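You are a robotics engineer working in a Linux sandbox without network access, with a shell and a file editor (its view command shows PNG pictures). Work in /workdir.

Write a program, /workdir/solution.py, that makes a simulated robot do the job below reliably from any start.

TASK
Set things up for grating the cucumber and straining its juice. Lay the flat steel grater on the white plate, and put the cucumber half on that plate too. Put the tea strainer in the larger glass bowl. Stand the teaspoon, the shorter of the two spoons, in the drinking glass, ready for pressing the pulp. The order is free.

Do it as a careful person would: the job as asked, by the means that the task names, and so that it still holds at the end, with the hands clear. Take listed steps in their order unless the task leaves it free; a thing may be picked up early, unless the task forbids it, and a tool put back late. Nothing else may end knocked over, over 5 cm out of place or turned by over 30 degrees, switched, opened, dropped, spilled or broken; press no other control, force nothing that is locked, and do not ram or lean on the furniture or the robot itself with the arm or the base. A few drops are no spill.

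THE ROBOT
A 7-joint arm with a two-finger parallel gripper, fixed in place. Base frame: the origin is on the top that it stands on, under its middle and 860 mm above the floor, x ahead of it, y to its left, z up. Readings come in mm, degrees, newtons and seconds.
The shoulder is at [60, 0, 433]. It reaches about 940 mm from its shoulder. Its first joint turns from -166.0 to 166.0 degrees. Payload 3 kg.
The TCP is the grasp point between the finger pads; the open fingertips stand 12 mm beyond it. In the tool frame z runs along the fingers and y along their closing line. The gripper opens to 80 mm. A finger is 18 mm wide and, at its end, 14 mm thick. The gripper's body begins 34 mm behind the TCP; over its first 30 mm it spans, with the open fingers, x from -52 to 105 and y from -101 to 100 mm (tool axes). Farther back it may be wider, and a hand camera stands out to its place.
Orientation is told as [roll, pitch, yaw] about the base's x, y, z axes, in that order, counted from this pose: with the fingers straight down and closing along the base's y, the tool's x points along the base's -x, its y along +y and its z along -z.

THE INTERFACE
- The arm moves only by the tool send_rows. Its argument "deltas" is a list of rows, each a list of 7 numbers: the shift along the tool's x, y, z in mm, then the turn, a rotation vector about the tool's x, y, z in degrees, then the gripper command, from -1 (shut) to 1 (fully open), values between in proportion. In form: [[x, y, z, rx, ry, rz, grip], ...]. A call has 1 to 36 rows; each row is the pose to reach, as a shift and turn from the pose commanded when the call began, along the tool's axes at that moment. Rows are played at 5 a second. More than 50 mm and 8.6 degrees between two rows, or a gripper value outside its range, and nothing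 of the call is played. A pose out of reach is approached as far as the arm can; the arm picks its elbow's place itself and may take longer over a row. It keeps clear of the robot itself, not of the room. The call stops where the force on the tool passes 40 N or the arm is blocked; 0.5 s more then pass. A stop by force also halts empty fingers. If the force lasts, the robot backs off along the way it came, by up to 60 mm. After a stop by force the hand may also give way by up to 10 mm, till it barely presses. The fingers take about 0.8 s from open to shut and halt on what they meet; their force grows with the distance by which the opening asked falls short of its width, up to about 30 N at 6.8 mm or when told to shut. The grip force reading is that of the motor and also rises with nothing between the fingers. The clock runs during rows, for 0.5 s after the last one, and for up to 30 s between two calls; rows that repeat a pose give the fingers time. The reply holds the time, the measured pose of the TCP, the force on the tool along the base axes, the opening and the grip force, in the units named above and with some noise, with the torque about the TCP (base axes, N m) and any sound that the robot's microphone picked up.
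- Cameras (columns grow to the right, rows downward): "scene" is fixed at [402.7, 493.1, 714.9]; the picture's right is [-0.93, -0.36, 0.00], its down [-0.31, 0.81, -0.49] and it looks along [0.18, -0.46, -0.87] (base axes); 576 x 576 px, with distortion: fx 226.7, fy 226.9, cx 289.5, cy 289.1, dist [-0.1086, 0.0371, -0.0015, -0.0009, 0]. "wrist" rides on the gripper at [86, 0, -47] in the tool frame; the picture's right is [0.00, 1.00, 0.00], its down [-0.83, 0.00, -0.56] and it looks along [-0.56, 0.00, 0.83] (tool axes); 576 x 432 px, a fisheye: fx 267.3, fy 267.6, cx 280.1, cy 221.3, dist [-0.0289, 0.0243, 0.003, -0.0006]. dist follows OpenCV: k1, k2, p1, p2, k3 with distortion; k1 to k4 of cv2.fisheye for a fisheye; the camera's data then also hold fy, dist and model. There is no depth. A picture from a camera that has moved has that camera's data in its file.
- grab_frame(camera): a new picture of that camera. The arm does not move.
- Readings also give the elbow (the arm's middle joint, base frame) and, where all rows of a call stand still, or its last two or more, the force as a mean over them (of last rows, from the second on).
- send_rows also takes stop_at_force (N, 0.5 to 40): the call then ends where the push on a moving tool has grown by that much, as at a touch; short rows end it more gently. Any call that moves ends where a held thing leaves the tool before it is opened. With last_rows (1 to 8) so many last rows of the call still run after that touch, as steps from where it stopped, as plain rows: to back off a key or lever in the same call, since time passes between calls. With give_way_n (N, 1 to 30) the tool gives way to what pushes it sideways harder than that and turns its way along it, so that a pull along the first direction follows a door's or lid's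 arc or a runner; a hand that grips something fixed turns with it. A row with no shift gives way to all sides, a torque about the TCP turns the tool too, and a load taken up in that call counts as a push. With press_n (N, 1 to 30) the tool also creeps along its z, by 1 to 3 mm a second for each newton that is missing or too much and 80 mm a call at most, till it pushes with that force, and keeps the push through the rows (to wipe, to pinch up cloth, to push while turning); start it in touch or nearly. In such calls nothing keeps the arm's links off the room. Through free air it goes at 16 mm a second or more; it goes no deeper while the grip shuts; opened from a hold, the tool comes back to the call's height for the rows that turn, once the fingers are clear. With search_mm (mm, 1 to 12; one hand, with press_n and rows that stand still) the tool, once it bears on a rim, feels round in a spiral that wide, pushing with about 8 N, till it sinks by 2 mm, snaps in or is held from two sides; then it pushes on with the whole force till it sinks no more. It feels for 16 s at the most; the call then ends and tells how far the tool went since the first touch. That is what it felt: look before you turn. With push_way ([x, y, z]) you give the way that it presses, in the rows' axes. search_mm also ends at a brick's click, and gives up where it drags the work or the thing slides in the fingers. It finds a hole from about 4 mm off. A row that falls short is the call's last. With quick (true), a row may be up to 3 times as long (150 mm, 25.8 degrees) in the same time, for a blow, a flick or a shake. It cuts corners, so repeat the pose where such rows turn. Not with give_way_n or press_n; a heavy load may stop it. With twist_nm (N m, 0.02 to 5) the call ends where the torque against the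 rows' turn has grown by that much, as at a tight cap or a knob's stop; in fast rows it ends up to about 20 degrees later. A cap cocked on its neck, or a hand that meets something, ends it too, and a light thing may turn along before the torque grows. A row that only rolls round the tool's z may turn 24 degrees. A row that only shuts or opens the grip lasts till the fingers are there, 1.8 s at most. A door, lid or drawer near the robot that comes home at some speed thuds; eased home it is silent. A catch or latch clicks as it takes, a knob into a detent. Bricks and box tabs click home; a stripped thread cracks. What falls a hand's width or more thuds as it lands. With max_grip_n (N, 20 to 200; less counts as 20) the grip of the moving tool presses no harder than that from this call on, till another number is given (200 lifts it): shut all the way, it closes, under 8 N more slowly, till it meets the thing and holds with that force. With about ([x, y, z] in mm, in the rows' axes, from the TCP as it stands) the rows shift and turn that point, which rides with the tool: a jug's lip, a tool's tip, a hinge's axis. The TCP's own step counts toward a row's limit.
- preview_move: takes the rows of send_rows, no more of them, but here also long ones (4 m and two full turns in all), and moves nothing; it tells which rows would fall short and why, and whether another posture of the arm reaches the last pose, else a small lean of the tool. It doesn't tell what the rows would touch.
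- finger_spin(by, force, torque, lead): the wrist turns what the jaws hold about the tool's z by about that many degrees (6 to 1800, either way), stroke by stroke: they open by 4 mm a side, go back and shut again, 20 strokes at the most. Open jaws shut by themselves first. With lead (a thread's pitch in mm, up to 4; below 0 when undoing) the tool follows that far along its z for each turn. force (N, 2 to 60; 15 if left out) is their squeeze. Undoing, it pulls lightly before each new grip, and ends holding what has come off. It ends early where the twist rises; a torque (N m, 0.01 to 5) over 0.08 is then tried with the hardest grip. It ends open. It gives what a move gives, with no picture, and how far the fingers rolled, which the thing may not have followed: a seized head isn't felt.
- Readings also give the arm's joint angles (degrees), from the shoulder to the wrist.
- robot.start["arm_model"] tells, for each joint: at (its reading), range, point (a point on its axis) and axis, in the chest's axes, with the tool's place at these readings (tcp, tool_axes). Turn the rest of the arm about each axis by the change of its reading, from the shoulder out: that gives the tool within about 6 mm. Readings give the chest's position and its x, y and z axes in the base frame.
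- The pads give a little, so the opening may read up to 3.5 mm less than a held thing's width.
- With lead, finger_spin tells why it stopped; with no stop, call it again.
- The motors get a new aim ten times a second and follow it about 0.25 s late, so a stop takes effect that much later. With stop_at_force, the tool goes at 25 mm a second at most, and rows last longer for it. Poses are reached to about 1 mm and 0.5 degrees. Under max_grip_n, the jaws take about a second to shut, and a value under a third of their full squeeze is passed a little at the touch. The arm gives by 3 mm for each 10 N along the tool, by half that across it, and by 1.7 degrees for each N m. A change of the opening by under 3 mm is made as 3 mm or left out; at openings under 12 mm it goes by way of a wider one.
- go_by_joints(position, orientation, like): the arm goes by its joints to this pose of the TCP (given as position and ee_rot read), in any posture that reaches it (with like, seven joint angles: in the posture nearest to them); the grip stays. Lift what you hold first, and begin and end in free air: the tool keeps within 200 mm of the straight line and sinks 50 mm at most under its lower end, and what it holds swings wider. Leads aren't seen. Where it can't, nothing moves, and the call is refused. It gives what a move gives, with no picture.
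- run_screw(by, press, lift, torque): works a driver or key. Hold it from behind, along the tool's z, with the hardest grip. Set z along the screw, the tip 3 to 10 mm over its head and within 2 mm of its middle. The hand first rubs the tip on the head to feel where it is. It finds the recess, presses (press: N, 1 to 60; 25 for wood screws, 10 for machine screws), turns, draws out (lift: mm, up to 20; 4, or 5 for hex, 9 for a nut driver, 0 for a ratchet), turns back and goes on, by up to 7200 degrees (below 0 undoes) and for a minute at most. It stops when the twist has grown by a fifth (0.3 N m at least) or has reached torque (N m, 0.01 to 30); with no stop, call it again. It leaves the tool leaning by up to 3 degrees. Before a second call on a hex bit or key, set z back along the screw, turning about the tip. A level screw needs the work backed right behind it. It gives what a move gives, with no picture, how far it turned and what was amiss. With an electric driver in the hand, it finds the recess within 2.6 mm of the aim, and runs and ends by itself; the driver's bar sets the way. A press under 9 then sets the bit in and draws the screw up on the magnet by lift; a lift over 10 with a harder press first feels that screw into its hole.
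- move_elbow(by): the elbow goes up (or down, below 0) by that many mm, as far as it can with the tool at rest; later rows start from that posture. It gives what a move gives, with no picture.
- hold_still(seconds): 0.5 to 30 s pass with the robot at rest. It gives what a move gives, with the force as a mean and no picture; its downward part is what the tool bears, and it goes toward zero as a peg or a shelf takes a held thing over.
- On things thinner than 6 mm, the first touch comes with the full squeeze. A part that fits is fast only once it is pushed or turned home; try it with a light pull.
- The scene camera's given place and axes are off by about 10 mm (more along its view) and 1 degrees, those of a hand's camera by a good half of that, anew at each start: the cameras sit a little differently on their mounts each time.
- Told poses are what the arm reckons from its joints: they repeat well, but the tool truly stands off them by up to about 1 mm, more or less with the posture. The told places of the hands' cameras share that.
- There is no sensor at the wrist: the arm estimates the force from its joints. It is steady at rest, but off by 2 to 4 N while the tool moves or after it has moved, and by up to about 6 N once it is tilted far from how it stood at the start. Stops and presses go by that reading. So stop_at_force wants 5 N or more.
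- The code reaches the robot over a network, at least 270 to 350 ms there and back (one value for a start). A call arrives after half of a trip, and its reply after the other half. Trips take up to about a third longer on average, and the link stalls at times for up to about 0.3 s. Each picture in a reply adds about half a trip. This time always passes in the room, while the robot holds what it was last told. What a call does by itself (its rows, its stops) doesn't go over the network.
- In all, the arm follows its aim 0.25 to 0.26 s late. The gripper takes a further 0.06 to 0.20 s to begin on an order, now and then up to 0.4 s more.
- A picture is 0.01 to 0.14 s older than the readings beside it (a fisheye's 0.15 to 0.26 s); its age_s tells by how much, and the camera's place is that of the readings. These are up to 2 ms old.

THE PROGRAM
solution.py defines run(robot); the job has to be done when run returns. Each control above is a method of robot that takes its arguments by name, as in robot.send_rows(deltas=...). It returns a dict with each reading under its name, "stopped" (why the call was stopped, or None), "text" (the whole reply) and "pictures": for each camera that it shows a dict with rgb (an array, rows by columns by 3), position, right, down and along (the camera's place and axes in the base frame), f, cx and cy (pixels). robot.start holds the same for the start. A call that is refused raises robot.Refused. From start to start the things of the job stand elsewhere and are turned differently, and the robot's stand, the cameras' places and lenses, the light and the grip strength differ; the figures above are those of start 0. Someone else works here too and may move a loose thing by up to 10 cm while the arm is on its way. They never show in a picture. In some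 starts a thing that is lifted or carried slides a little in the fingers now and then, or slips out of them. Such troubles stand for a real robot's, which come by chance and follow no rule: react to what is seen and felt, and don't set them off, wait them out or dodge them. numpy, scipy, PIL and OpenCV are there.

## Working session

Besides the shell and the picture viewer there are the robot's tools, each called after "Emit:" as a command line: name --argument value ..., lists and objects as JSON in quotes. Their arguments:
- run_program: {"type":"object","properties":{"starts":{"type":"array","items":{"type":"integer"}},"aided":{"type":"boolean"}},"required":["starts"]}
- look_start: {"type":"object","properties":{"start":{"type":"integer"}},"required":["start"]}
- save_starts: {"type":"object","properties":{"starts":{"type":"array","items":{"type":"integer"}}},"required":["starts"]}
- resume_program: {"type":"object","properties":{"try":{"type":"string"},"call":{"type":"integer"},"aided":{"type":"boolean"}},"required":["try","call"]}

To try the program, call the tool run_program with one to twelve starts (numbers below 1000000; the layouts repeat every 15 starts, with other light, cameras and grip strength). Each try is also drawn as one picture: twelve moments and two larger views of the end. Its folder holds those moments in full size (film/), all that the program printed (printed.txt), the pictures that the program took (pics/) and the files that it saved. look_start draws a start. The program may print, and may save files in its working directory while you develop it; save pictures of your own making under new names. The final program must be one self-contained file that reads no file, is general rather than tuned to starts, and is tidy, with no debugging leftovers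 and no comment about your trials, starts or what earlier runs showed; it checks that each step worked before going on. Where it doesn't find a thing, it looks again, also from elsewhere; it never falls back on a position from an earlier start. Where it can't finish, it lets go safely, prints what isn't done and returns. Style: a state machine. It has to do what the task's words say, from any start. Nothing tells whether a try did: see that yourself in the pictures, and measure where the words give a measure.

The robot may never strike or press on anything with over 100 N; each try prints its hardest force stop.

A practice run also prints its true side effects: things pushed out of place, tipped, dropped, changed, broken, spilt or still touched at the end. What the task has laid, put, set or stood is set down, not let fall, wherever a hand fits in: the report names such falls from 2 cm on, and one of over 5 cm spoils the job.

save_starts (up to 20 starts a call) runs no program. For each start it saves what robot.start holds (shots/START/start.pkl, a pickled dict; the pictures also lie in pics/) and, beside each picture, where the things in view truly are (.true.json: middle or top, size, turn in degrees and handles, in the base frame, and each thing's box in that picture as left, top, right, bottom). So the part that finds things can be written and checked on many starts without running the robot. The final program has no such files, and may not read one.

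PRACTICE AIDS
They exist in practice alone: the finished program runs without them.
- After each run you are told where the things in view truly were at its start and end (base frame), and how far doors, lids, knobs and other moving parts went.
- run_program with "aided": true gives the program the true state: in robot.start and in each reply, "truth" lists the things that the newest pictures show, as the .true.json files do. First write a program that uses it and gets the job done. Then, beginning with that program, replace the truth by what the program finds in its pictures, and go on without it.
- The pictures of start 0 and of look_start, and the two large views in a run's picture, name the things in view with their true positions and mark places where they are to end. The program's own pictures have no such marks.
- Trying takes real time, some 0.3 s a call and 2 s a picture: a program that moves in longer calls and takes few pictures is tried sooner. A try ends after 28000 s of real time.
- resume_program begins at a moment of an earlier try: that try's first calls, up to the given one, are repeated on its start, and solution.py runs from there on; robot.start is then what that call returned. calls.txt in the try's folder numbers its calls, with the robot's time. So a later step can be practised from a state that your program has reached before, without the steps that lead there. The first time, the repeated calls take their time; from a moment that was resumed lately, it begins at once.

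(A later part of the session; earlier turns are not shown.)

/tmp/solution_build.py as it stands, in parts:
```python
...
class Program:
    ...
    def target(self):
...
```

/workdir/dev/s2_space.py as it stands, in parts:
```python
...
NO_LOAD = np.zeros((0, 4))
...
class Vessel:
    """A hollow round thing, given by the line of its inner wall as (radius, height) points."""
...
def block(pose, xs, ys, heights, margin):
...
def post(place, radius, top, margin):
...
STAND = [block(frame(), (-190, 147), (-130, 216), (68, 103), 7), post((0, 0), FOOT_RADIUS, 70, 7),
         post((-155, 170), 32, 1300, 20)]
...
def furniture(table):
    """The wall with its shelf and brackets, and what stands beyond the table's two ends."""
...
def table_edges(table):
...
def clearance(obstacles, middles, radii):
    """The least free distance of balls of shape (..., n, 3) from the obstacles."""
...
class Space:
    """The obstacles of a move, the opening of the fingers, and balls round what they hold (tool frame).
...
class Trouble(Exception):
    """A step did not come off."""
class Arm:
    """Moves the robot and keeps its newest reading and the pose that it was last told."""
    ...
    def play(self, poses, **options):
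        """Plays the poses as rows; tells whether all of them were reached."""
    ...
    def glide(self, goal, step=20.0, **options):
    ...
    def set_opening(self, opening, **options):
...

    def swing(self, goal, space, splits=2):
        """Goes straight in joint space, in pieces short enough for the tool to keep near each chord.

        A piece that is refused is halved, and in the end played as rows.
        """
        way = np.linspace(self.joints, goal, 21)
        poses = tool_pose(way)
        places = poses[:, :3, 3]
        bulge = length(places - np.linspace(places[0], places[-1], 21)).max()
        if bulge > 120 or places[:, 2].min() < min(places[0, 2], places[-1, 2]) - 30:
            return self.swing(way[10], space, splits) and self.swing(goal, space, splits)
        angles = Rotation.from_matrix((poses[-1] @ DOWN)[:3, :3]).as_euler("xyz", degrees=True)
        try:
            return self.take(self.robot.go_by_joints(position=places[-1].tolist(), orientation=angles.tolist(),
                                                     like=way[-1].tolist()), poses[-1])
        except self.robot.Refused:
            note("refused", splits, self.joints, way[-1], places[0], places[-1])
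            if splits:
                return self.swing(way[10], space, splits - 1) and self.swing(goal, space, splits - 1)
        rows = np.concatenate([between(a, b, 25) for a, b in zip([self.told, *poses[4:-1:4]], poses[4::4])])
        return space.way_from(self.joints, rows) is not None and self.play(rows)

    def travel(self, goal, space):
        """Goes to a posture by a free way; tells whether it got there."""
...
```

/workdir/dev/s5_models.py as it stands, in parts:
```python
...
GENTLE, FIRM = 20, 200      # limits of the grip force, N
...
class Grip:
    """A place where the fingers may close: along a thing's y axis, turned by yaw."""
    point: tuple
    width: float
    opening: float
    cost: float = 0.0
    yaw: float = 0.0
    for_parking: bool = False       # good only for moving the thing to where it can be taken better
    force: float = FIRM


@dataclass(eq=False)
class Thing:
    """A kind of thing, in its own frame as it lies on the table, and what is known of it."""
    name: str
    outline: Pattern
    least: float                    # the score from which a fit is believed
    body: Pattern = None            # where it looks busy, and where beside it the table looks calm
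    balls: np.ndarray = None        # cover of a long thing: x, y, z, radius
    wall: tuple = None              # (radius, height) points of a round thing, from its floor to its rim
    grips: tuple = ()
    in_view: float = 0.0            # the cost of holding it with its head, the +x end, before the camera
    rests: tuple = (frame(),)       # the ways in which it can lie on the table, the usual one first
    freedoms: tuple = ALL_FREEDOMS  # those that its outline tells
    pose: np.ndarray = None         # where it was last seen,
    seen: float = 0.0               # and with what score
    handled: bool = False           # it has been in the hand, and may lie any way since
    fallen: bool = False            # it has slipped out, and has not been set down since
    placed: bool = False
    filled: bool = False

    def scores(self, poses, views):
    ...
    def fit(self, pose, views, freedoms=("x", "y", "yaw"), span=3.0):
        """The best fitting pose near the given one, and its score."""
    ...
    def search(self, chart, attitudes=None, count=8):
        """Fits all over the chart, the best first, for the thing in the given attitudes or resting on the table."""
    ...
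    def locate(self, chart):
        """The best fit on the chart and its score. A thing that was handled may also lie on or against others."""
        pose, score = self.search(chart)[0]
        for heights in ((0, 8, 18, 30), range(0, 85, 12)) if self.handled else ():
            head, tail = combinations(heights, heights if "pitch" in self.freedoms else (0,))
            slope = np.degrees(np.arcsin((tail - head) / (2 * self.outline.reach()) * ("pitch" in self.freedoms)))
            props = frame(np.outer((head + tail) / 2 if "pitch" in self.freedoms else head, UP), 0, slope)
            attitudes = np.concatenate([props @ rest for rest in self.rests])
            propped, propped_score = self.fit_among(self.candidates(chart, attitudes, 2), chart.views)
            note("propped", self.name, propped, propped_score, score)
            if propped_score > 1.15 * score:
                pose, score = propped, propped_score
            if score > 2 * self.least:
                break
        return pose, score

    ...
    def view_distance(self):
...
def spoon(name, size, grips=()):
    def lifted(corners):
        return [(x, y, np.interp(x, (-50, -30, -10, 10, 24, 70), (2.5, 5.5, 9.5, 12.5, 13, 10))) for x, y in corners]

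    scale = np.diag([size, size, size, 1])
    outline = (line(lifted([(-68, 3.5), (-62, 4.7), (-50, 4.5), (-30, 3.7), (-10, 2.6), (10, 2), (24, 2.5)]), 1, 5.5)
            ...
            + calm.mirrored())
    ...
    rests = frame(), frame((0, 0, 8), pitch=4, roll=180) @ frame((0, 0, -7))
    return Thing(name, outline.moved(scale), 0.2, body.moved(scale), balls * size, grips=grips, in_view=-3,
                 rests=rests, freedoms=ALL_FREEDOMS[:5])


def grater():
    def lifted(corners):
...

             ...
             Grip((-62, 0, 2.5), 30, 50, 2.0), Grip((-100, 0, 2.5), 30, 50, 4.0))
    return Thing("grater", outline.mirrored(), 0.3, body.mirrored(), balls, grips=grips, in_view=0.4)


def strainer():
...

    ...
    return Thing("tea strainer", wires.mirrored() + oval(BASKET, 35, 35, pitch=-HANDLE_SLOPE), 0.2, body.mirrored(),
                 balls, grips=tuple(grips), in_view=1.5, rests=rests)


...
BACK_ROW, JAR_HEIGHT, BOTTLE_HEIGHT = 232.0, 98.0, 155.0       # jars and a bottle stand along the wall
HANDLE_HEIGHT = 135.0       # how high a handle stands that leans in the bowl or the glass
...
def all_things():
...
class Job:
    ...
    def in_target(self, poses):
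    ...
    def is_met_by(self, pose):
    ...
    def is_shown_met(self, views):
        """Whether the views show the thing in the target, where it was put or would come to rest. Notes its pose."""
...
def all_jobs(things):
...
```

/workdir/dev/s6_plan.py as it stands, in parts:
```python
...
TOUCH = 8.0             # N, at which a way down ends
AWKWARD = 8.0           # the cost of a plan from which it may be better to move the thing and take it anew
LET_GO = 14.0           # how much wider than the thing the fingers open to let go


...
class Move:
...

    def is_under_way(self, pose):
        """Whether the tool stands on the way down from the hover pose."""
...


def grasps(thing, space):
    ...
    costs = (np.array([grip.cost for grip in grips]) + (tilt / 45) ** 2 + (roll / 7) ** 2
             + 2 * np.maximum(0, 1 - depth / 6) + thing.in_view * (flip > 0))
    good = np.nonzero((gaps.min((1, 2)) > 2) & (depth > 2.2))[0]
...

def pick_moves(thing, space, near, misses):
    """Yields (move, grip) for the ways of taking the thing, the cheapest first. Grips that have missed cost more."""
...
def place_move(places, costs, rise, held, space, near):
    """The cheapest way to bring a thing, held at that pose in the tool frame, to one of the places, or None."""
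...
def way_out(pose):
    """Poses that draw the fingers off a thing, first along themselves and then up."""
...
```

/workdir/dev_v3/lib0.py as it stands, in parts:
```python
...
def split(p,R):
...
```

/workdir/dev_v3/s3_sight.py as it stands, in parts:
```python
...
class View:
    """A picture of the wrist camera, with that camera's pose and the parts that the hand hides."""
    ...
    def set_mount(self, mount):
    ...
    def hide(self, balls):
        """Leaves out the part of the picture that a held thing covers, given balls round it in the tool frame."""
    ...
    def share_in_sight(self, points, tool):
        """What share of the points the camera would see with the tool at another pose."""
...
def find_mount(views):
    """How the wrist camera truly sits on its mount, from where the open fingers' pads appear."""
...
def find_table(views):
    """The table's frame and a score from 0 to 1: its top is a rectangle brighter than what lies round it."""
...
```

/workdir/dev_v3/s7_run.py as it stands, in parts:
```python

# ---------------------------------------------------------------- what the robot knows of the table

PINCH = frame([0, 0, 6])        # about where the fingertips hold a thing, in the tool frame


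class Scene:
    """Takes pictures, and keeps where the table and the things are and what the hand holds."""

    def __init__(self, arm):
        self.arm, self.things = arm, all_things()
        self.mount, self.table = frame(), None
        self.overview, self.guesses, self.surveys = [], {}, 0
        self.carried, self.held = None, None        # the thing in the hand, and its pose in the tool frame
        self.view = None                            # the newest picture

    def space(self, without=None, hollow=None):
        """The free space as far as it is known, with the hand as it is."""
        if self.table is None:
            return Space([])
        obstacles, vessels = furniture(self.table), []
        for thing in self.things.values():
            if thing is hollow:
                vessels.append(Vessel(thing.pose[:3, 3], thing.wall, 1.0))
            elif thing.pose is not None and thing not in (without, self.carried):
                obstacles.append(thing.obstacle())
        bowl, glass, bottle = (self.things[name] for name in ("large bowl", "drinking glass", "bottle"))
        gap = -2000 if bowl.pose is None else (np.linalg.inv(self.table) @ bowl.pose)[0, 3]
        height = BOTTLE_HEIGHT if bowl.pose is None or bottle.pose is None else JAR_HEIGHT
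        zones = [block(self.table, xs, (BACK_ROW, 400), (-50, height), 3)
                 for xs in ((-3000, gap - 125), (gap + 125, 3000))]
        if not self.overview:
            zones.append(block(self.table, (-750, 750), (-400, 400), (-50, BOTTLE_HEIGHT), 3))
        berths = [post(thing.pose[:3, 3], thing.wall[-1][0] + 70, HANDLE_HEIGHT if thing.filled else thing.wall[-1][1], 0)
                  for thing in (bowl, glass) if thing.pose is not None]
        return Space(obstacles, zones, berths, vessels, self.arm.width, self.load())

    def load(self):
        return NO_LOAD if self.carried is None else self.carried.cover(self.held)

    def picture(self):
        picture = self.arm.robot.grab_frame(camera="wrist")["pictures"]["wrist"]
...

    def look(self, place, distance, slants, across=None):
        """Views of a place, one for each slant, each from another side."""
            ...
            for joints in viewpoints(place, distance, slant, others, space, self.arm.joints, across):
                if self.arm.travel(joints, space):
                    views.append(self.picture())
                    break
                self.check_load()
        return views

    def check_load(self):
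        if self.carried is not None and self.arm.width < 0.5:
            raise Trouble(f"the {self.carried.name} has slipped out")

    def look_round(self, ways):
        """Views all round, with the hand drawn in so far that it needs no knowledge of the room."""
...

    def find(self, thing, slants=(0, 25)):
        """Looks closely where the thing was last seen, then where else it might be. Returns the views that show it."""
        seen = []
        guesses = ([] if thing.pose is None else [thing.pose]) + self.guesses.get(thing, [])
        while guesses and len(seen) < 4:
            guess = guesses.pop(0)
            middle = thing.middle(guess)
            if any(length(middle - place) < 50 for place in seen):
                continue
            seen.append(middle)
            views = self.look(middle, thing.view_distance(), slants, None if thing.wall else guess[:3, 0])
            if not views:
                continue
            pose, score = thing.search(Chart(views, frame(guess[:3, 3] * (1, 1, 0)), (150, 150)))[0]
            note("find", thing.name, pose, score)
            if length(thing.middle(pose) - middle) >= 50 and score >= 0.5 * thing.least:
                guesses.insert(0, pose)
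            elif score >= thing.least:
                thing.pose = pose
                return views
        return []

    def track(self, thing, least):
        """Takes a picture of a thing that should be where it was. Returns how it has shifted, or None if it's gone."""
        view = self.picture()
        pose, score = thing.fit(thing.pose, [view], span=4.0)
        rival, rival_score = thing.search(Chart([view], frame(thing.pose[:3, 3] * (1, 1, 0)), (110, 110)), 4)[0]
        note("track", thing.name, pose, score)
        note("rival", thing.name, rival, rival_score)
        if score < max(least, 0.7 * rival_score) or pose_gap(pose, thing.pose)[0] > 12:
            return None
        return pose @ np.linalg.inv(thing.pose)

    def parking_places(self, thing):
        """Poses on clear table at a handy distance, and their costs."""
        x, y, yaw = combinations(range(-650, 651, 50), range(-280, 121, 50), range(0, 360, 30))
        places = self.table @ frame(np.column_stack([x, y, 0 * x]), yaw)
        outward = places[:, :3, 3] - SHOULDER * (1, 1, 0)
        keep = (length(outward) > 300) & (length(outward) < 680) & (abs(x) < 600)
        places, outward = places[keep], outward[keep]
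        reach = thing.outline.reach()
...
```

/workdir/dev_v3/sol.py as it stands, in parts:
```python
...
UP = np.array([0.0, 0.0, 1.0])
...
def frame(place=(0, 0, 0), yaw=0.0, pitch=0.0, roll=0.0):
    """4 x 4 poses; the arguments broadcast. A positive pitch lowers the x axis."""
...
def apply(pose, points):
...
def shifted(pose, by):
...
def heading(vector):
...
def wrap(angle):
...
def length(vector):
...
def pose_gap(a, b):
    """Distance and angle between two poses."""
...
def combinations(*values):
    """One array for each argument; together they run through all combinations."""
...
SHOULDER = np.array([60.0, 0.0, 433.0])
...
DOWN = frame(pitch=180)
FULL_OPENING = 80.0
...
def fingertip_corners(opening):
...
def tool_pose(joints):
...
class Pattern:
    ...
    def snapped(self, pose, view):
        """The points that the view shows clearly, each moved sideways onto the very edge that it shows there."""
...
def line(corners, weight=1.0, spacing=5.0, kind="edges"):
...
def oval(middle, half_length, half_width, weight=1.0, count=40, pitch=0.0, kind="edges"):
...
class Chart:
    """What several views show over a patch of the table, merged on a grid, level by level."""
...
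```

```bash
cd /workdir/dev && cat > sub.py <<'EOF'
def sub(path, pairs):
    s=open(path).read()
    for a,b in pairs:
        assert s.count(a)==1,(path,s.count(a),a)
        s=s.replace(a,b)
    open(path,'w').write(s)
EOF
python - <<'EOF'
from sub import sub
sub('s5_models.py',[
('''    in_view: float = 0.0            # the cost of holding it with its head, the +x end, before the camera
''','''    ways_round: tuple = (0, 0)      # the costs of holding it with its tail, or its head (+x), before the camera
'''),
('in_view=-3,\n                 rests','ways_round=(3, 0),\n                 rests'),
('in_view=0.4','ways_round=(0, 0.4)'),('in_view=1.5','ways_round=(0, 1.5)'),
('''            head, tail = combinations(heights, heights if "pitch" in self.freedoms else (0,))
            slope = np.degrees(np.arcsin((tail - head) / (2 * self.outline.reach()) * ("pitch" in self.freedoms)))
            props = frame(np.outer((head + tail) / 2 if "pitch" in self.freedoms else head, UP), 0, slope)
''','''            head, tail = combinations(heights, heights) if "pitch" in self.freedoms else np.array([heights] * 2)
            slope = np.degrees(np.arcsin((tail - head) / (2 * self.outline.reach())))
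            props = frame(np.outer((head + tail) / 2, UP), 0, slope)
'''),
])
sub('s6_plan.py',[('thing.in_view * (flip > 0)','np.where(flip, *thing.ways_round[::-1])')])

s=open('s7_run.py').read()
a=s.index('    def look(self'); b=s.index('    def find(self'); c=s.index('    def parking_places')
look_to_survey=s[a:b]
new='''

# ---------------------------------------------------------------- what the robot knows of the table

PINCH = frame([0, 0, 6])        # about where the fingertips hold a thing, in the tool frame


class Load:
    """The thing in the hand, and its pose in the tool frame."""

    def __init__(self, thing, view):
        self.thing, self.width = thing, view.opening
        self.hold = self.first_hold = np.linalg.inv(view.tool) @ thing.pose
        self.marks = thing.outline.snapped(thing.pose, view) if thing.outline.kind == "edges" else None

    def cover(self):
        return self.thing.cover(self.hold)

    def follow(self, view):
        """Sees whether the thing has slid or swung between the fingers since it was taken."""
        if self.marks is None or len(self.marks.points) < 25:
            return
        x, z, pitch = combinations(range(-12, 13, 2), (-2, 0, 2, 4, 7), range(-44, 45, 2))
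        slides = PINCH @ frame(np.column_stack([x, 0 * x, z]), 0, pitch) @ np.linalg.inv(PINCH)
        holds = np.concatenate([slides @ self.first_hold, [self.hold]])
        *scores, present = self.marks.scores(view.tool @ holds, [view])
        best = np.argmax(scores * (1 - 0.006 * abs(x) - 0.015 * abs(z) - 0.004 * abs(pitch)))
        note("hold", self, view, present, scores[best], (x[best], z[best], pitch[best]), holds[best])
        if scores[best] > max(0.25, 1.35 * present):
            self.hold = holds[best]


class Scene:
    """Takes pictures, and keeps where the table and the things are and what the hand holds."""

    def __init__(self, arm):
        self.arm, self.things = arm, all_things()
        self.mount, self.table = frame(), None
        self.overview, self.guesses, self.surveys = [], {}, 0
        self.load = self.view = None        # what is in the hand, and the newest picture

    def others(self, *left_out):
        carried = self.load and self.load.thing
        return [thing for thing in self.things.values() if thing.pose is not None and thing not in (carried, *left_out)]

    def space(self, without=None, hollow=(), margin=1.0):
        """The free space as far as it is known, with the hand as it is. The hand may enter the hollow things."""
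        if self.table is None:
            return Space([])
        obstacles = [part for thing in self.others(without, *hollow) for part in thing.obstacles()]
        bowl, glass, bottle = (self.things[name] for name in ("large bowl", "drinking glass", "bottle"))
        gap = -2000 if bowl.pose is None else (np.linalg.inv(self.table) @ bowl.pose)[0, 3]
        height = BOTTLE_HEIGHT if bowl.pose is None or bottle.pose is None else JAR_HEIGHT
        zones = [block(self.table, xs, (BACK_ROW, 400), (-50, height), 3)
                 for xs in ((-3000, gap - 125), (gap + 125, 3000))]
        if not self.overview:
            zones.append(block(self.table, (-750, 750), (-400, 400), (-50, BOTTLE_HEIGHT), 3))
        berths = [post(thing.pose[:3, 3], thing.wall[-1][0] + 70, HANDLE_HEIGHT if thing.filled else thing.wall[-1][1], 0)
                  for thing in (bowl, glass) if thing.pose is not None]
        clutter = [thing.obstacles()[0] for thing in self.others() if thing.wall] + zones + STAND + table_edges(self.table)
        return Space(obstacles + furniture(self.table), zones, berths,
                     [Vessel(thing.pose[:3, 3], thing.wall, margin) for thing in hollow],
                     [replace(region, heights=(-900, 2000)) for region in clutter if self.load],
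                     self.arm.width, self.load.cover() if self.load else NO_LOAD)

    def space_round(self, thing):
        """The free space for taking a thing, which may lie in or on a vessel."""
        points = thing.cover(thing.pose)[:, :2]
        hollow = [other for other in self.others() if other.wall and len(other.wall) > 1
                  and length(points - other.pose[:2, 3]).min() < other.wall[-1][0]]
        return self.space(thing, hollow, 3.0)

    def picture(self):
        picture = self.arm.robot.grab_frame(camera="wrist")["pictures"]["wrist"]
        self.view = View(picture, self.arm.pose, self.arm.width, self.mount)
        return self.view

    def glance(self):
        """A picture of what lies beyond the load, if there is one."""
        view = self.picture()
        if self.load:
            self.load.follow(view)
            view.hide(self.load.cover())
        return view

    def ensure_hold(self):
        if self.load and self.arm.held_width() < 0.5:
            raise Trouble(f"the {self.load.thing.name} has slipped out")

'''+look_to_survey.replace('''                if self.arm.travel(joints, space):
                    views.append(self.picture())
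                    break
                self.check_load()
''','''                arrived = self.arm.travel(joints, space)
                self.ensure_hold()
                if arrived:
                    views.append(self.glance())
                    break
''').replace('''    def check_load(self):
        if self.carried is not None and self.arm.width < 0.5:
            raise Trouble(f"the {self.carried.name} has slipped out")

''','')+'''    def find(self, thing, slants=(0, 25)):
        """Looks closely where the thing was last seen, then where else it might be. Returns the views that show it."""
        seen = []
        guesses = ([] if thing.pose is None else [thing.pose]) + ([] if self.load else self.guesses.get(thing, []))
        while guesses and len(seen) < 4:
            guess = guesses.pop(0)
            middle = thing.middle(guess)
            if any(length(middle - place) < 50 for place in seen):
                continue
            seen.append(middle)
            views = self.look(middle, thing.view_distance(), slants, None if thing.wall else guess[:3, 0])
            if not views:
                continue
            pose, score = thing.locate(Chart(views, frame(guess[:3, 3] * (1, 1, 0)), (150, 150)))
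            note("find", thing.name, pose, score, len(views))
            if length(thing.middle(pose) - middle) >= 50 and score >= 0.5 * thing.least:
                guesses.insert(0, pose)
            elif score >= thing.least:
                thing.pose, thing.seen = pose, score
                return views
        return []

    def track(self, thing, share):
        """How the thing has shifted in the newest picture, or None if it's gone.

        It has to show with that share of the score that it had at a close look, and nowhere near much better.
        """
        views, footing = [self.view], thing.footing()
        pose, score = thing.fit(thing.pose, views, span=4.0)
        rival, rival_score = thing.search(Chart(views, footing, (110, 110)), [np.linalg.inv(footing) @ thing.pose], 4)[0]
        note("track", thing.name, pose, score, thing.seen, rival_score, pose_gap(rival, thing.pose)[0])
        if score < max(share * thing.seen, 0.7 * rival_score) or pose_gap(pose, thing.pose)[0] > 15:
            return None
        return pose @ np.linalg.inv(thing.pose)

    def shows(self, thing, tool):
        """Whether the camera sees enough of a thing from that pose of the tool, past what the hand holds."""
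        return self.view.share_in_sight(apply(thing.pose, thing.outline.points), tool) > 0.4

    def parking_places(self, thing):
        """Poses on clear table at a handy distance, and their costs."""
        x, y, yaw = combinations(range(-650, 651, 50), range(-280, 121, 50), range(0, 360, 30))
        places = self.table @ frame(np.column_stack([x, y, 0 * x]), yaw)
        outward = places[:, :3, 3] - SHOULDER * (1, 1, 0)
        keep = (length(outward) > 300) & (length(outward) < 680) & (abs(x) < 600)
        places, outward = places[keep], outward[keep]
        reach = thing.outline.reach()
        ground = (oval((0, 0, 3), reach + 15, 50, kind="busy") + oval((0, 0, 3), reach, 25, count=30)
                  + line([(-reach, 0, 3), (reach, 0, 3)], spacing=10))
        tall = [part for other in self.others(thing) for part in other.obstacles()]
        room = clearance(tall + STAND, apply(places, [(-40, 0, 70), (0, 0, 70)]), np.zeros(2))
        costs = (60 * ground.scores(places, self.overview) + ((length(outward) - 500) / 150) ** 2
                 + (wrap(heading(places[:, :2, 0]) - heading(outward)) / 100) ** 2
                 + 4 * np.maximum(0, 1 - room / 130) ** 2 + length(places[:, :3, 3] - thing.pose[:3, 3]) / 250)
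        best = np.argsort(costs)[:200]
        return shifted(places[best] @ thing.rests[0 if thing.pose[2, 2] > 0 else -1], 0.5 * UP), costs[best]


# ---------------------------------------------------------------- the program

class State(Enum):
    ORIENT = auto()         # find the camera's mount and the table
    SURVEY = auto()         # look over the table for all things
    CHOOSE = auto()         # take up the next job that isn't done
    LOCATE = auto()         # look closely at the job's target and thing
    APPROACH = auto()       # plan, and hover over the thing
    GRASP = auto()          # take it
    LIFT = auto()
    SIGHT = auto()          # look at the target past the load
    CARRY = auto()          # hover over the thing's place
    LOWER = auto()          # go halfway down, with an eye on load and target
    PLACE = auto()          # set it down and draw back
    CHECK = auto()          # see whether it lies as asked
    RECOVER = auto()        # get the hand free after a trouble
    LET_GO = auto()         # set down a load that can't be brought anywhere
    REVIEW = auto()         # see whether all still holds
    FINISH = auto()
    END = auto()


class Errand(Enum):
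    DELIVER = auto()        # bring the thing to its target
    PARK = auto()           # bring it to a spot on the table where it can be taken better
    RESEAT = auto()         # it has fallen into its target: lift it a little and set it down properly


MAX_TRIES, MAX_SURVEYS = 12, 6


class Program:
    """The state machine. Each state is the method of its name, which returns the next state."""

    def __init__(self, robot):
        self.arm = Arm(robot)
        self.scene = Scene(self.arm)
        self.jobs = all_jobs(self.scene.things)
        self.job = self.thing = self.target = self.errand = self.move = self.grip = None
        self.sighted = False        # whether the target has been looked at since the thing was taken
        self.snags = 0              # troubles since the thing was taken

    def run(self):
        state = State.ORIENT
        while state is not State.END:
            note("state", state.name, self)
            try:
                state = getattr(self, state.name.lower())()
            except (Trouble, self.arm.robot.Refused) as trouble:
                print(f"{state.name}: {trouble}")
                state = State.FINISH if state in (State.ORIENT, State.LET_GO) else State.RECOVER

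    def take_up(self, job):
        self.job, self.thing, self.target, self.move = job, job.thing, job.target, None

    def places(self, errand):
        if errand is Errand.PARK:
            return self.scene.parking_places(self.thing)
        return self.job.in_target(self.job.places[0]), self.job.places[1]

    def placing(self, errand, places, hold, grip, near):
        """The best move that sets the thing down at one of the places, if held so; or None."""
        hollow, rise = ([], 75) if errand is Errand.PARK else ([self.target], self.job.rise)
        space = replace(self.scene.space(self.thing, hollow), opening=grip.parted(), load=self.thing.cover(hold))
        return place_move(*places, rise, hold, space, near)

    def plan(self, errand):
        """The pick that is cheapest together with its placing, as (cost, errand, move, grip)."""
        best, places = (np.inf, errand, None, None), self.places(errand)
        picks = pick_moves(self.thing, self.scene.space_round(self.thing), self.arm.joints, self.job.misses)
        for count, (move, grip) in enumerate(picks):
            if move.cost + 0.5 + places[1].min() > best[0] or count > (80 if best[2] is None else 30):
                break
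            if grip.for_parking and errand is not Errand.PARK:
                continue
            if errand is Errand.RESEAT:
                return move.cost, errand, move, grip
            placing = self.placing(errand, places, np.linalg.inv(move.pose) @ self.thing.pose, grip, move.posture)
            if placing is not None and move.cost + placing.cost < best[0]:
                best = move.cost + placing.cost, errand, move, grip
        return best

    def follow(self, thing, share):
        """Shifts the move along with the thing that it is aimed at; tells whether that is still there."""
        shift = self.scene.track(thing, share)
        if shift is not None:
            thing.pose = shift @ thing.pose
            self.move.shift(shift)
        return shift is not None

    def release(self):
        arm, scene = self.arm, self.scene
        self.thing.pose, scene.load = arm.pose @ scene.load.hold, None
        arm.set_opening(self.grip.parted())
        arm.play(way_out(arm.told), stop_at_force=2 * TOUCH)

    def orient(self):
        views = []
        for ways in ((-90, -30, 30, 90), (-60, 0, 60), (-120, -15, 120)):
            views += self.scene.look_round(ways)
            mount = find_mount(views) if views else None
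            if mount is not None:
                for view in views:
                    view.set_mount(mount)
                table, score = find_table(views)
                note("table", table[:3, 3], heading(table[:2, 0]), score)
                if score > 0.9:
                    self.scene.mount, self.scene.table = mount, table
                    return State.SURVEY
        raise Trouble("the table was not found")

    def survey(self):
        if self.scene.surveys < MAX_SURVEYS:
            self.scene.survey()
        return State.CHOOSE

    def choose(self):
        waiting = [job for job in self.jobs if not job.thing.placed and job.tries < MAX_TRIES]
        if not waiting:
            return State.REVIEW
        self.take_up(min(waiting, key=lambda job: job.tries // 6))
        self.job.tries += 1
        return State.LOCATE

    def locate(self):
        job, thing = self.job, self.thing
        self.arm.set_opening(FULL_OPENING)
        views = self.scene.find(self.target)
        if not views:
            print(f"The {self.target.name} is not where it was thought to be.")
            return State.SURVEY
        if not (thing.handled and job.is_shown_met(views)
                or self.scene.find(thing, (0, 25, 25) if thing.handled else (0, 25))):
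            print(f"The {thing.name} is not where it was thought to be.")
            return State.SURVEY
        if not job.is_met_by(thing.pose):
            return State.APPROACH
        self.target.filled = True
        thing.placed = job.checked = not thing.fallen
        return State.CHOOSE if thing.placed else State.APPROACH

    def approach(self):
        job, thing = self.job, self.thing
        in_deep = job.is_met_by(thing.pose) and job.rests is not None
        best = self.plan(Errand.RESEAT if in_deep else Errand.DELIVER)
        if not in_deep and best[0] > AWKWARD * (1 + thing.handled * job.tries / 2):
            best = min(best, self.plan(Errand.PARK), key=lambda plan: plan[0])
        cost, self.errand, self.move, self.grip = best
        note("plan", cost, self)
        if self.move is None:
            thing.placed = job.is_met_by(thing.pose)
            raise Trouble(f"no way to take the {thing.name}")
        job.misses.append(self.grip)
        if not self.arm.travel(self.move.posture, self.scene.space()):
            raise Trouble(f"no way to the {thing.name}")
        self.scene.picture()
        if not self.follow(thing, 0.25):
            raise Trouble(f"the {thing.name} has moved")
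        return State.GRASP

    def grasp(self):
        arm, scene, move, thing = self.arm, self.scene, self.move, self.thing
        if not (arm.set_opening(self.grip.opening) and arm.glide(move.hover)
                and arm.glide(move.on_way(0.45), 10, stop_at_force=TOUCH)):
            raise Trouble(f"the fingers did not get down to the {thing.name}")
        scene.picture()
        if scene.track(thing, 0.15) is None:
            raise Trouble(f"the {thing.name} has moved")
        if arm.glide(shifted(move.pose, 5 * UP), 10, stop_at_force=TOUCH):
            arm.glide(move.pose, 0.8, stop_at_force=0.75 * TOUCH)
        note("down", self)
        if pose_gap(arm.pose, move.pose)[0] > 10:
            raise Trouble(f"the fingers did not get down to the {thing.name}")
        move.pose = shifted(arm.pose, 0.2 * UP)
        arm.play([move.pose])
        arm.set_opening(0, max_grip_n=self.grip.force)
        thing.handled = True
        for job in self.jobs:
            job.checked = False
        least = 0.5 if self.errand is Errand.RESEAT else 0.6 * self.grip.width - 1
        width = arm.held_width()
        note("shut", self)
        if not max(least, 0.5) < width < self.grip.width + 8:
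            raise Trouble(f"the fingers missed the {thing.name}")
        scene.load = Load(thing, scene.picture())
        self.job.misses.remove(self.grip)
        self.sighted, self.snags = False, 0
        return State.LIFT

    def lift(self):
        reseating = self.errand is Errand.RESEAT
        lifted = self.arm.glide(shifted(self.move.pose, 15 * UP) if reseating else self.move.hover, 12)
        self.scene.ensure_hold()
        if reseating:
            return State.PLACE
        if not lifted:
            raise Trouble(f"the {self.thing.name} did not come up")
        self.scene.glance()
        return State.CARRY

    def sight(self):
        self.sighted = True
        if not self.scene.find(self.target, [(10, 30, 45)[self.snags % 3]]) and self.snags < 2:
            raise Trouble(f"the {self.target.name} was not found")
        return State.CARRY

    def carry(self):
        arm, scene = self.arm, self.scene
        if not 0.6 * scene.load.width < arm.width < scene.load.width + 8:
            print(f"The {self.thing.name} has turned in the fingers.")
            self.errand = Errand.PARK
        self.move = self.placing(self.errand, self.places(self.errand), scene.load.hold, self.grip, arm.joints)
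        if self.move is None:
            raise Trouble(f"no way to set the {self.thing.name} down")
        note("placing", self)
        if not (self.errand is Errand.PARK or self.sighted or scene.shows(self.target, self.move.hover)):
            return State.SIGHT
        arrived = arm.travel(self.move.posture, scene.space())
        scene.ensure_hold()
        if not arrived:
            raise Trouble(f"the {self.thing.name} did not get to its place")
        return State.LOWER

    def lower(self):
        arm, scene, move = self.arm, self.scene, self.move
        planned = scene.load.cover()
        scene.glance()
        if self.errand is Errand.PARK:
            return State.PLACE
        if length(planned - scene.load.cover()).max() > 10 and self.snags < 3:
            print(f"The {self.thing.name} has slid in the fingers.")
            self.snags += 1
            return State.CARRY
        if scene.shows(self.target, arm.pose) and not self.follow(self.target, 0.3) and self.snags < 2:
            raise Trouble(f"the {self.target.name} has moved")
        lowered = arm.glide(move.hover) and arm.glide(move.on_way(0.55), 10, stop_at_force=TOUCH)
        scene.ensure_hold()
        if not lowered:
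            raise Trouble(f"the {self.thing.name} did not get down")
        if scene.shows(self.target, arm.pose) and self.snags < 2:
            scene.picture().hide(scene.load.cover())
            if scene.track(self.target, 0.25) is None:
                raise Trouble(f"the {self.target.name} has moved")
        return State.PLACE

    def place(self):
        arm, move = self.arm, self.move
        arm.glide(move.pose, 10, stop_at_force=TOUCH)
        note("down", self)
        self.scene.ensure_hold()
        if self.errand is Errand.DELIVER and pose_gap(arm.pose, move.pose)[0] > 12:
            raise Trouble(f"the {self.thing.name} did not get down")
        self.release()
        self.thing.fallen = False
        return State.CHOOSE if self.errand is Errand.PARK else State.CHECK

    def check(self):
        jobs = [job for job in self.jobs if job is self.job or (job.target is self.target and job.thing.placed)]
        self.target.filled = True
        self.arm.set_opening(FULL_OPENING)
        views = self.scene.find(self.target)
        for job in jobs:
            job.checked, job.thing.placed = True, bool(views) and job.is_shown_met(views)
        return State.CHOOSE

    def recover(self):
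        arm, scene, thing = self.arm, self.scene, self.thing
        if scene.load and arm.held_width() < 0.5:
            thing.pose, scene.load = arm.pose @ scene.load.hold, None
            thing.pose, thing.fallen = thing.footing(), True
        if not scene.load and arm.grip < 1:
            arm.set_opening(self.grip.opening)
        if self.move is not None and self.move.is_under_way(arm.pose):
            arm.glide(self.move.hover)
        if not scene.load:
            return State.CHOOSE
        self.snags += 1
        if self.snags > 3:
            self.errand = Errand.PARK
        return State.LET_GO if self.snags > 6 else State.CARRY if self.errand is Errand.PARK else State.SIGHT

    def let_go(self):
        arm = self.arm
        lowest = apply(arm.pose, np.vstack([self.scene.load.cover()[:, :3], fingertip_corners(arm.width)]))[:, 2].min()
        arm.glide(shifted(arm.told, -lowest * UP), 10, stop_at_force=TOUCH)
        self.release()
        return State.CHOOSE

    def review(self):
        unchecked = [job for job in self.jobs if job.thing.placed and not job.checked]
        if not unchecked:
            return State.FINISH
        self.take_up(unchecked[0])
        return State.CHECK

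    def finish(self):
        for job in self.jobs:
            print("Done:" if job.thing.placed else "Not done:", job.words)
        return State.END


def run(robot):
    Program(robot).run()
'''
open('s7_run.py','w').write(new)
sub('s5_models.py',[('''    force: float = FIRM

''','''    force: float = FIRM

    def parted(self):
        """The opening at which the fingers have let go."""
        return min(self.width + 14, FULL_OPENING)

''')])
sub('s6_plan.py',[('''LET_GO = 14.0           # how much wider than the thing the fingers open to let go
''',''),
('''    def is_under_way(self''','''    def on_way(self, share):
        """The pose at that share of the way up from the work."""
        return shifted(self.pose, share * (self.hover - self.pose)[:3, 3])

    def is_under_way(self''')])
sub('s2_space.py',[('''    def swing(self''','''    def held_width(self):
        """The width of what the shut fingers hold. After a stop they are given time to finish closing."""
        if self.reading["stopped"]:
            self.set_opening(0)
        return self.width

    def swing(self''')])
EOF
cat > dev_tail.py <<'EOF'


# ---- dev only
import pickle, time, builtins, traceback, resource
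def print(*a): builtins.print(*a,file=open("log.txt","a"))
DROPS=@DROPS@
NAMES={'spoon':'tablespoon','large glass bowl':'large bowl','tumbler':'drinking glass','small glass bowl':'small bowl','dip dish':'dish','rose water bottle':'bottle'}
CZ={'grater':2,'cucumber half':19,'tea strainer':24,'teaspoon':7}
TRUTH={}; REC=[]; CALLS=[0]; T0=time.time(); LASTPIC=[None]; STATE=[None]
def r1(x): return np.round(np.asarray(x,float),1).tolist()
def r0(x): return np.round(np.asarray(x,float)).astype(int).tolist()
def terr(name,W):
    c=apply(W,[[0,0,CZ.get(name,0)]])[0]; t=TRUTH.get(name)
    s=f"{r0(c)}"+(f" y{heading(W[:2,0]):.0f} t{np.degrees(np.arccos(np.clip(W[2,2],-1,1))):.0f}" if name in CZ else '')
    if t is None: return s+f' pic {LASTPIC[0]}'
    return s+f" true {r0(t['centre'])}"+(f" y{wrap(t.get('yaw',0)+90*(name=='grater')):.0f} t{t.get('tilt')}" if name in CZ else '')+f" err {length(c[:2]-t['centre'][:2]):.1f} pic {LASTPIC[0]}"
def note(what,*a):
    if what=='state':
        p=a[1]; STATE[0]=a[0]
        print(f"== {a[0]} {p.job.thing.name if p.job else ''} call {CALLS[0]} t {p.arm.reading['t']:.0f}"+(f" real {time.time()-T0:.0f} MB {resource.getrusage(0).ru_maxrss//1000}" if a[0] in('CHOOSE','FINISH') else ''))
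        if a[0]=='CHOOSE' and p.job is None:
            for n,t in p.scene.things.items(): print('   ',n,None if t.pose is None else terr(n,t.pose))
    elif what=='find':
        print('   find',a[0],'score %.2f'%a[2],terr(a[0],a[1]),'views',a[3]); REC.append(dict(what='find',name=a[0],pose=a[1],score=a[2],pic=LASTPIC[0],n=a[3]))
    elif what=='propped': print('   propped',a[0],'score %.2f (flat %.2f)'%a[2:],terr(a[0],a[1]))
    elif what=='track': print('   track',a[0],'score %.2f seen %.2f rival %.2f at %.0f'%a[2:],terr(a[0],a[1]))
    elif what=='plan':
        p=a[1]
        if p.move is not None:
            g=np.linalg.inv(p.thing.pose)@p.move.pose; z=g[:3,2]
            print('   plan',round(a[0],1),p.errand.name,r0(p.grip.point),p.grip.width,p.grip.yaw,f"a{np.degrees(np.arctan2(z[0],-z[2])):.0f} b{np.degrees(np.arcsin(z[1])):.0f} cam{'+' if g[0,0]>0 else '-'}",r0(p.move.posture))
        REC.append(dict(what='plan',name=p.thing.name,poses={n:t.pose for n,t in p.scene.things.items()},joints=p.arm.joints,pic=LASTPIC[0],cost=a[0]))
    elif what=='placing':
        p=a[0]; W=p.move.pose@p.scene.load.hold
        print('   placing %.1f'%p.move.cost,p.errand.name,terr(p.thing.name,W).split('true')[0],'tool tilt %.0f'%np.degrees(np.arccos(-p.move.pose[2,2])))
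    elif what in('down','shut'):
        p=a[0]; r=p.arm.reading; print('  ',what,'off',r1(p.arm.pose[:3,3]-p.move.pose[:3,3]),'F',r['wrist_force'],'w',r['width'],'gf',r['grip_force'])
    elif what=='hold':
        L,v=a[:2]; print('   hold w',v.opening,'n',len(L.marks.points),'present %.2f best %.2f'%a[2:4],r0(a[4]),'SLID' if a[3]>max(.25,1.35*a[2]) else '',terr(L.thing.name,v.tool@(a[5] if a[3]>max(.25,1.35*a[2]) else L.hold)))
    elif what=='placed':
        j=a[0]; W=a[1]; n=j.thing.name; print('   placed',n,'score %.2f'%a[2],'met',j.is_met_by(W),terr(n,W))
        REC.append(dict(what='check',name=n,pose=j.thing.pose,target=j.target.pose,pic=LASTPIC[0],n=a[3]))
    else: print('  ',what,*[r0(x) if isinstance(x,np.ndarray) else round(float(x),2) if isinstance(x,(float,np.floating)) else x for x in a])
class Spy:
    def __init__(s,r): s.r=r; s.start=r.start; s.Refused=r.Refused; s.pics=[]; s.prog=None; s.dropped={}; s.rng=np.random.default_rng(int(abs(np.sum(r.start['pictures']['wrist']['rgb'].astype(int)))))
    def practice_drop(s,n,k):
        # practice only: the hand itself opens partway through a move, so that the recovery can be tried
        P=s.prog; L=P.scene.load
        if not(DROPS and L and s.dropped.get(L.thing.name,0)<DROPS): return None
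        if n=='go_by_joints' and s.rng.random()<0.5:
            q=P.arm.joints+(np.array(k['like'])-P.arm.joints)*min(1,s.rng.uniform(0.3,1.25)); T=tool_pose(q)
            try: s.r.go_by_joints(position=T[:3,3].tolist(),orientation=Rotation.from_matrix((T@DOWN)[:3,:3]).as_euler('xyz',degrees=True).tolist(),like=q.tolist())
            except s.Refused: return None
        elif n=='send_rows' and STATE[0]=='LOWER' and len(k['deltas'])>2 and s.rng.random()<0.8:
            s.r.send_rows(deltas=k['deltas'][:s.rng.integers(1,len(k['deltas']))])
        else: return None
        s.dropped[L.thing.name]=s.dropped.get(L.thing.name,0)+1
        s.r.send_rows(deltas=[[0]*6+[min(1,(L.width+14)/40-1)]]*4); g=dict(s.r.send_rows(deltas=[[0]*6+[-1]]*3)); g['stopped']='practice drop'
        return g
    def __getattr__(s,n):
        def f(**k):
            CALLS[0]+=1; g=s.practice_drop(n,k) or getattr(s.r,n)(**k); L=s.prog.scene.load
            for t in g.get('truth') or []:
                if 'centre' not in t or t['name'] in('lid','oil dropper bottle','cotton pad'): continue
                nm=NAMES.get(t['name'],t['name']); o=TRUTH.get(nm)
                if o and length(np.array(o['centre'])-t['centre'])>5 and not(L and L.thing.name==nm): print('   (truth:',nm,r0(o['centre']),'->',r0(t['centre']),'tilt',t.get('tilt'),'tcp',r0(s.prog.arm.pose[:3,3]),')')
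                TRUTH[nm]=t
            if g.get('stopped'): print('   !!',n,'call',CALLS[0],g['stopped'].split(';')[0][:70],r0(g['position']),'w',g.get('width'))
            if n=='grab_frame':
                p=dict(g['pictures'][k['camera']]); p['rgb']=cv2.imencode('.png',p['rgb'])[1]; LASTPIC[0]=len(s.pics)
                s.pics.append(dict(pic=p,pose=s.prog.arm.pose,width=s.prog.arm.width,truth=g.get('truth'),call=CALLS[0]))
            return g
        return f
def run(robot):
    spy=Spy(robot); P=spy.prog=Program(spy)
    try: P.run()
    except Exception: print(traceback.format_exc())
    pickle.dump(dict(pics=spy.pics,rec=REC,mount=P.scene.mount,table=P.scene.table),open('rec.pkl','wb'))
EOF
cat > build.sh <<'EOF'
#!/bin/sh
# build.sh [practice drops per thing]
cd /workdir/dev; cat s1_arm.py s2_space.py s3_sight.py s4_*.py s5_*.py s6_*.py s7_*.py > sol.py
sed "s/@DROPS@/${1:-0}/" dev_tail.py | cat sol.py - > ../solution.py
echo "def note(*a): pass" >> sol.py
python -m py_compile ../solution.py
EOF
cat > lg.sh <<'EOF'
#!/bin/sh
# compact log: lg.sh RUN
grep -v -e '^    [a-z]' -e '^== CHOOSE' -e '^== LIFT' -e '^== GRASP' -e '^== APPROACH' -e '^== LOWER' -e '^== RECOVER' -e '^== CARRY' -e '^== PLACE' /workdir/runs/$1/log.txt | sed -e 's/\.0\([],]\)/\1/g' -e 's/\.0 / /g' -e 's/, /,/g' -e 's/^   / /' -e 's/the force on the tool/force/' | cut -c1-170
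EOF
./build.sh 1 && cat > t20.py <<'EOF'
# general find on recorded fallen things: t20.py RUN NAME PIC N
from rec import *
import time
def show(*a):
    if a[0]=='propped': print('   propped',apply(a[2],[[0,0,0]]).round(),heading(a[2][:2,0]).round(),np.degrees(np.arccos(a[2][2,2])).round(),np.round(a[3:],2))
sol.note=show
TH=all_things()
for run,name,pic,n in [('011_start20','teaspoon',120,2),('011_start20','teaspoon',122,2),('011_start20','teaspoon',128,2)]+eval(sys.argv[1]):
    r=load(run); th=TH[name]; th.handled=True; t=[t for t in r['pics'][pic]['truth'] if t['name']==name][0]
    vs=[view(r,pic-k) for k in range(n)]; t0=time.time()
    P,s=th.locate(Chart(vs,frame((t['centre'][0]+20,t['centre'][1]-20,0)),(150,150)))
    print(run,name,'score %.2f'%s,apply(P,[[0,0,{'grater':2,'cucumber half':19,'tea strainer':24,'teaspoon':7}[name]]]).round(1),heading(P[:2,0]).round(),np.degrees(np.arccos(P[2,2])).round(),t['centre'],t['yaw'],t['tilt'],round(time.time()-t0,1))
EOF
grep -h 'find grater' ../runs/011_start17/log.txt ../runs/011_start20/log.txt | cut -c1-150;  grep -h 'find tea str' ../runs/011_start16/log.txt | cut -c1-150
```

```text
   find grater [446.0, -455.7, 0.0] 51.1 score 0.7 true [446.0, -456.0, 2.0] yaw -40.0 tilt 0 z[-1.0, 5.0] err 0.3 pic 20
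   find grater [447.4, -455.8, 0.0] 52.7 score 0.69 true [448.0, -457.0, 2.0] yaw -38.0 tilt 0 z[-1.0, 5.0] err 1.3 pic 26
   find grater [359.2, -280.9, 0.0] 52.8 score 0.21 true [355.0, -280.0, 20.0] yaw -41.0 tilt 6 z[4.0, 36.0] err 4.3 pic 33
   find grater [333.4, -508.9, 0.0] -46.3 score 0.0 true [355.0, -280.0, 20.0] yaw -41.0 tilt 6 z[4.0, 36.0] err 229.9 pic 35
   find grater [463.1, -242.4, 0.0] -148.5 score 0.03 true [355.0, -280.0, 20.0] yaw -41.0 tilt 6 z[4.0, 36.0] err 114.5 pic 37
   find grater [359.9, -281.1, 0.0] 53.1 score 0.22 true [355.0, -280.0, 20.0] yaw -41.0 tilt 6 z[4.0, 36.0] err 5.0 pic 54
   find grater [354.5, -289.3, 0.0] 48.3 score 0.2 true [355.0, -293.0, 21.0] yaw -42.0 tilt 6 z[4.0, 38.0] err 3.7 pic 116
   find grater [354.4, -289.4, 0.0] 48.5 score 0.2 true [355.0, -293.0, 21.0] yaw -42.0 tilt 6 z[4.0, 38.0] err 3.7 pic 133
   find grater [354.8, -289.4, 0.0] 48.5 score 0.21 true [355.0, -293.0, 21.0] yaw -42.0 tilt 6 z[4.0, 38.0] err 3.6 pic 150
   find grater [354.5, -289.4, 0.0] 48.4 score 0.2 true [355.0, -293.0, 21.0] yaw -42.0 tilt 6 z[4.0, 38.0] err 3.6 pic 154
   find grater [363.0, -295.5, 0.0] 52.1 score 0.19 true [355.0, -293.0, 21.0] yaw -42.0 tilt 6 z[4.0, 38.0] err 8.4 pic 158
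   find grater [17.6, -872.4, 0.0] 95.6 score 0.7 true [17.0, -874.0, 2.0] yaw 6.0 tilt 0 z[-1.0, 5.0] err 1.8 pic 22
   find grater [133.2, -458.2, 0.0] -44.9 score 0.18 true [132.0, -456.0, 19.0] yaw -136.0 tilt 5 z[4.0, 34.0] err 2.5 pic 30
   find grater [-78.1, -782.3, 0.0] -88.6 score 0.0 true [132.0, -456.0, 19.0] yaw -136.0 tilt 5 z[4.0, 34.0] err 388.1 pic 32
   find grater [-77.6, -689.7, 0.0] -89.8 score 0.0 true [132.0, -456.0, 19.0] yaw -136.0 tilt 5 z[4.0, 34.0] err 313.9 pic 34
   find grater [133.4, -458.3, 0.0] -45.0 score 0.18 true [132.0, -456.0, 19.0] yaw -136.0 tilt 5 z[4.0, 34.0] err 2.7 pic 49
   find grater [133.6, -458.8, 0.0] -45.0 score 0.18 true [132.0, -456.0, 19.0] yaw -136.0 tilt 5 z[4.0, 34.0] err 3.3 pic 66
   find grater [133.6, -458.6, 0.0] -44.9 score 0.18 true [132.0, -456.0, 19.0] yaw -136.0 tilt 5 z[4.0, 34.0] err 3.0 pic 141
   find grater [133.4, -458.4, 0.0] -45.0 score 0.18 true [132.0, -456.0, 19.0] yaw -136.0 tilt 5 z[4.0, 34.0] err 2.7 pic 158
   find grater [131.0, -460.7, 0.0] -47.1 score 0.16 true [132.0, -456.0, 19.0] yaw -136.0 tilt 5 z[4.0, 34.0] err 4.8 pic 162
   find grater [133.5, -458.6, 0.0] -45.1 score 0.18 true [132.0, -456.0, 19.0] yaw -136.0 tilt 5 z[4.0, 34.0] err 3.0 pic 166
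   find grater [133.9, -458.8, 0.0] -44.8 score 0.17 true [132.0, -456.0, 19.0] yaw -136.0 tilt 5 z[4.0, 34.0] err 3.4 pic 170
   find tea strainer [413.6, -62.3, 0.0] 1.0 score 0.82 true [412.0, -62.0, 24.0] yaw 1.0 tilt 0 z[0.0, 47.0] err 1.6 pic 50
   find tea strainer [386.8, -59.4, 0.0] 0.0 score 0.72 true [385.0, -60.0, 24.0] yaw 1.0 tilt 3 z[-2.0, 49.0] err 1.9 pic 56
```

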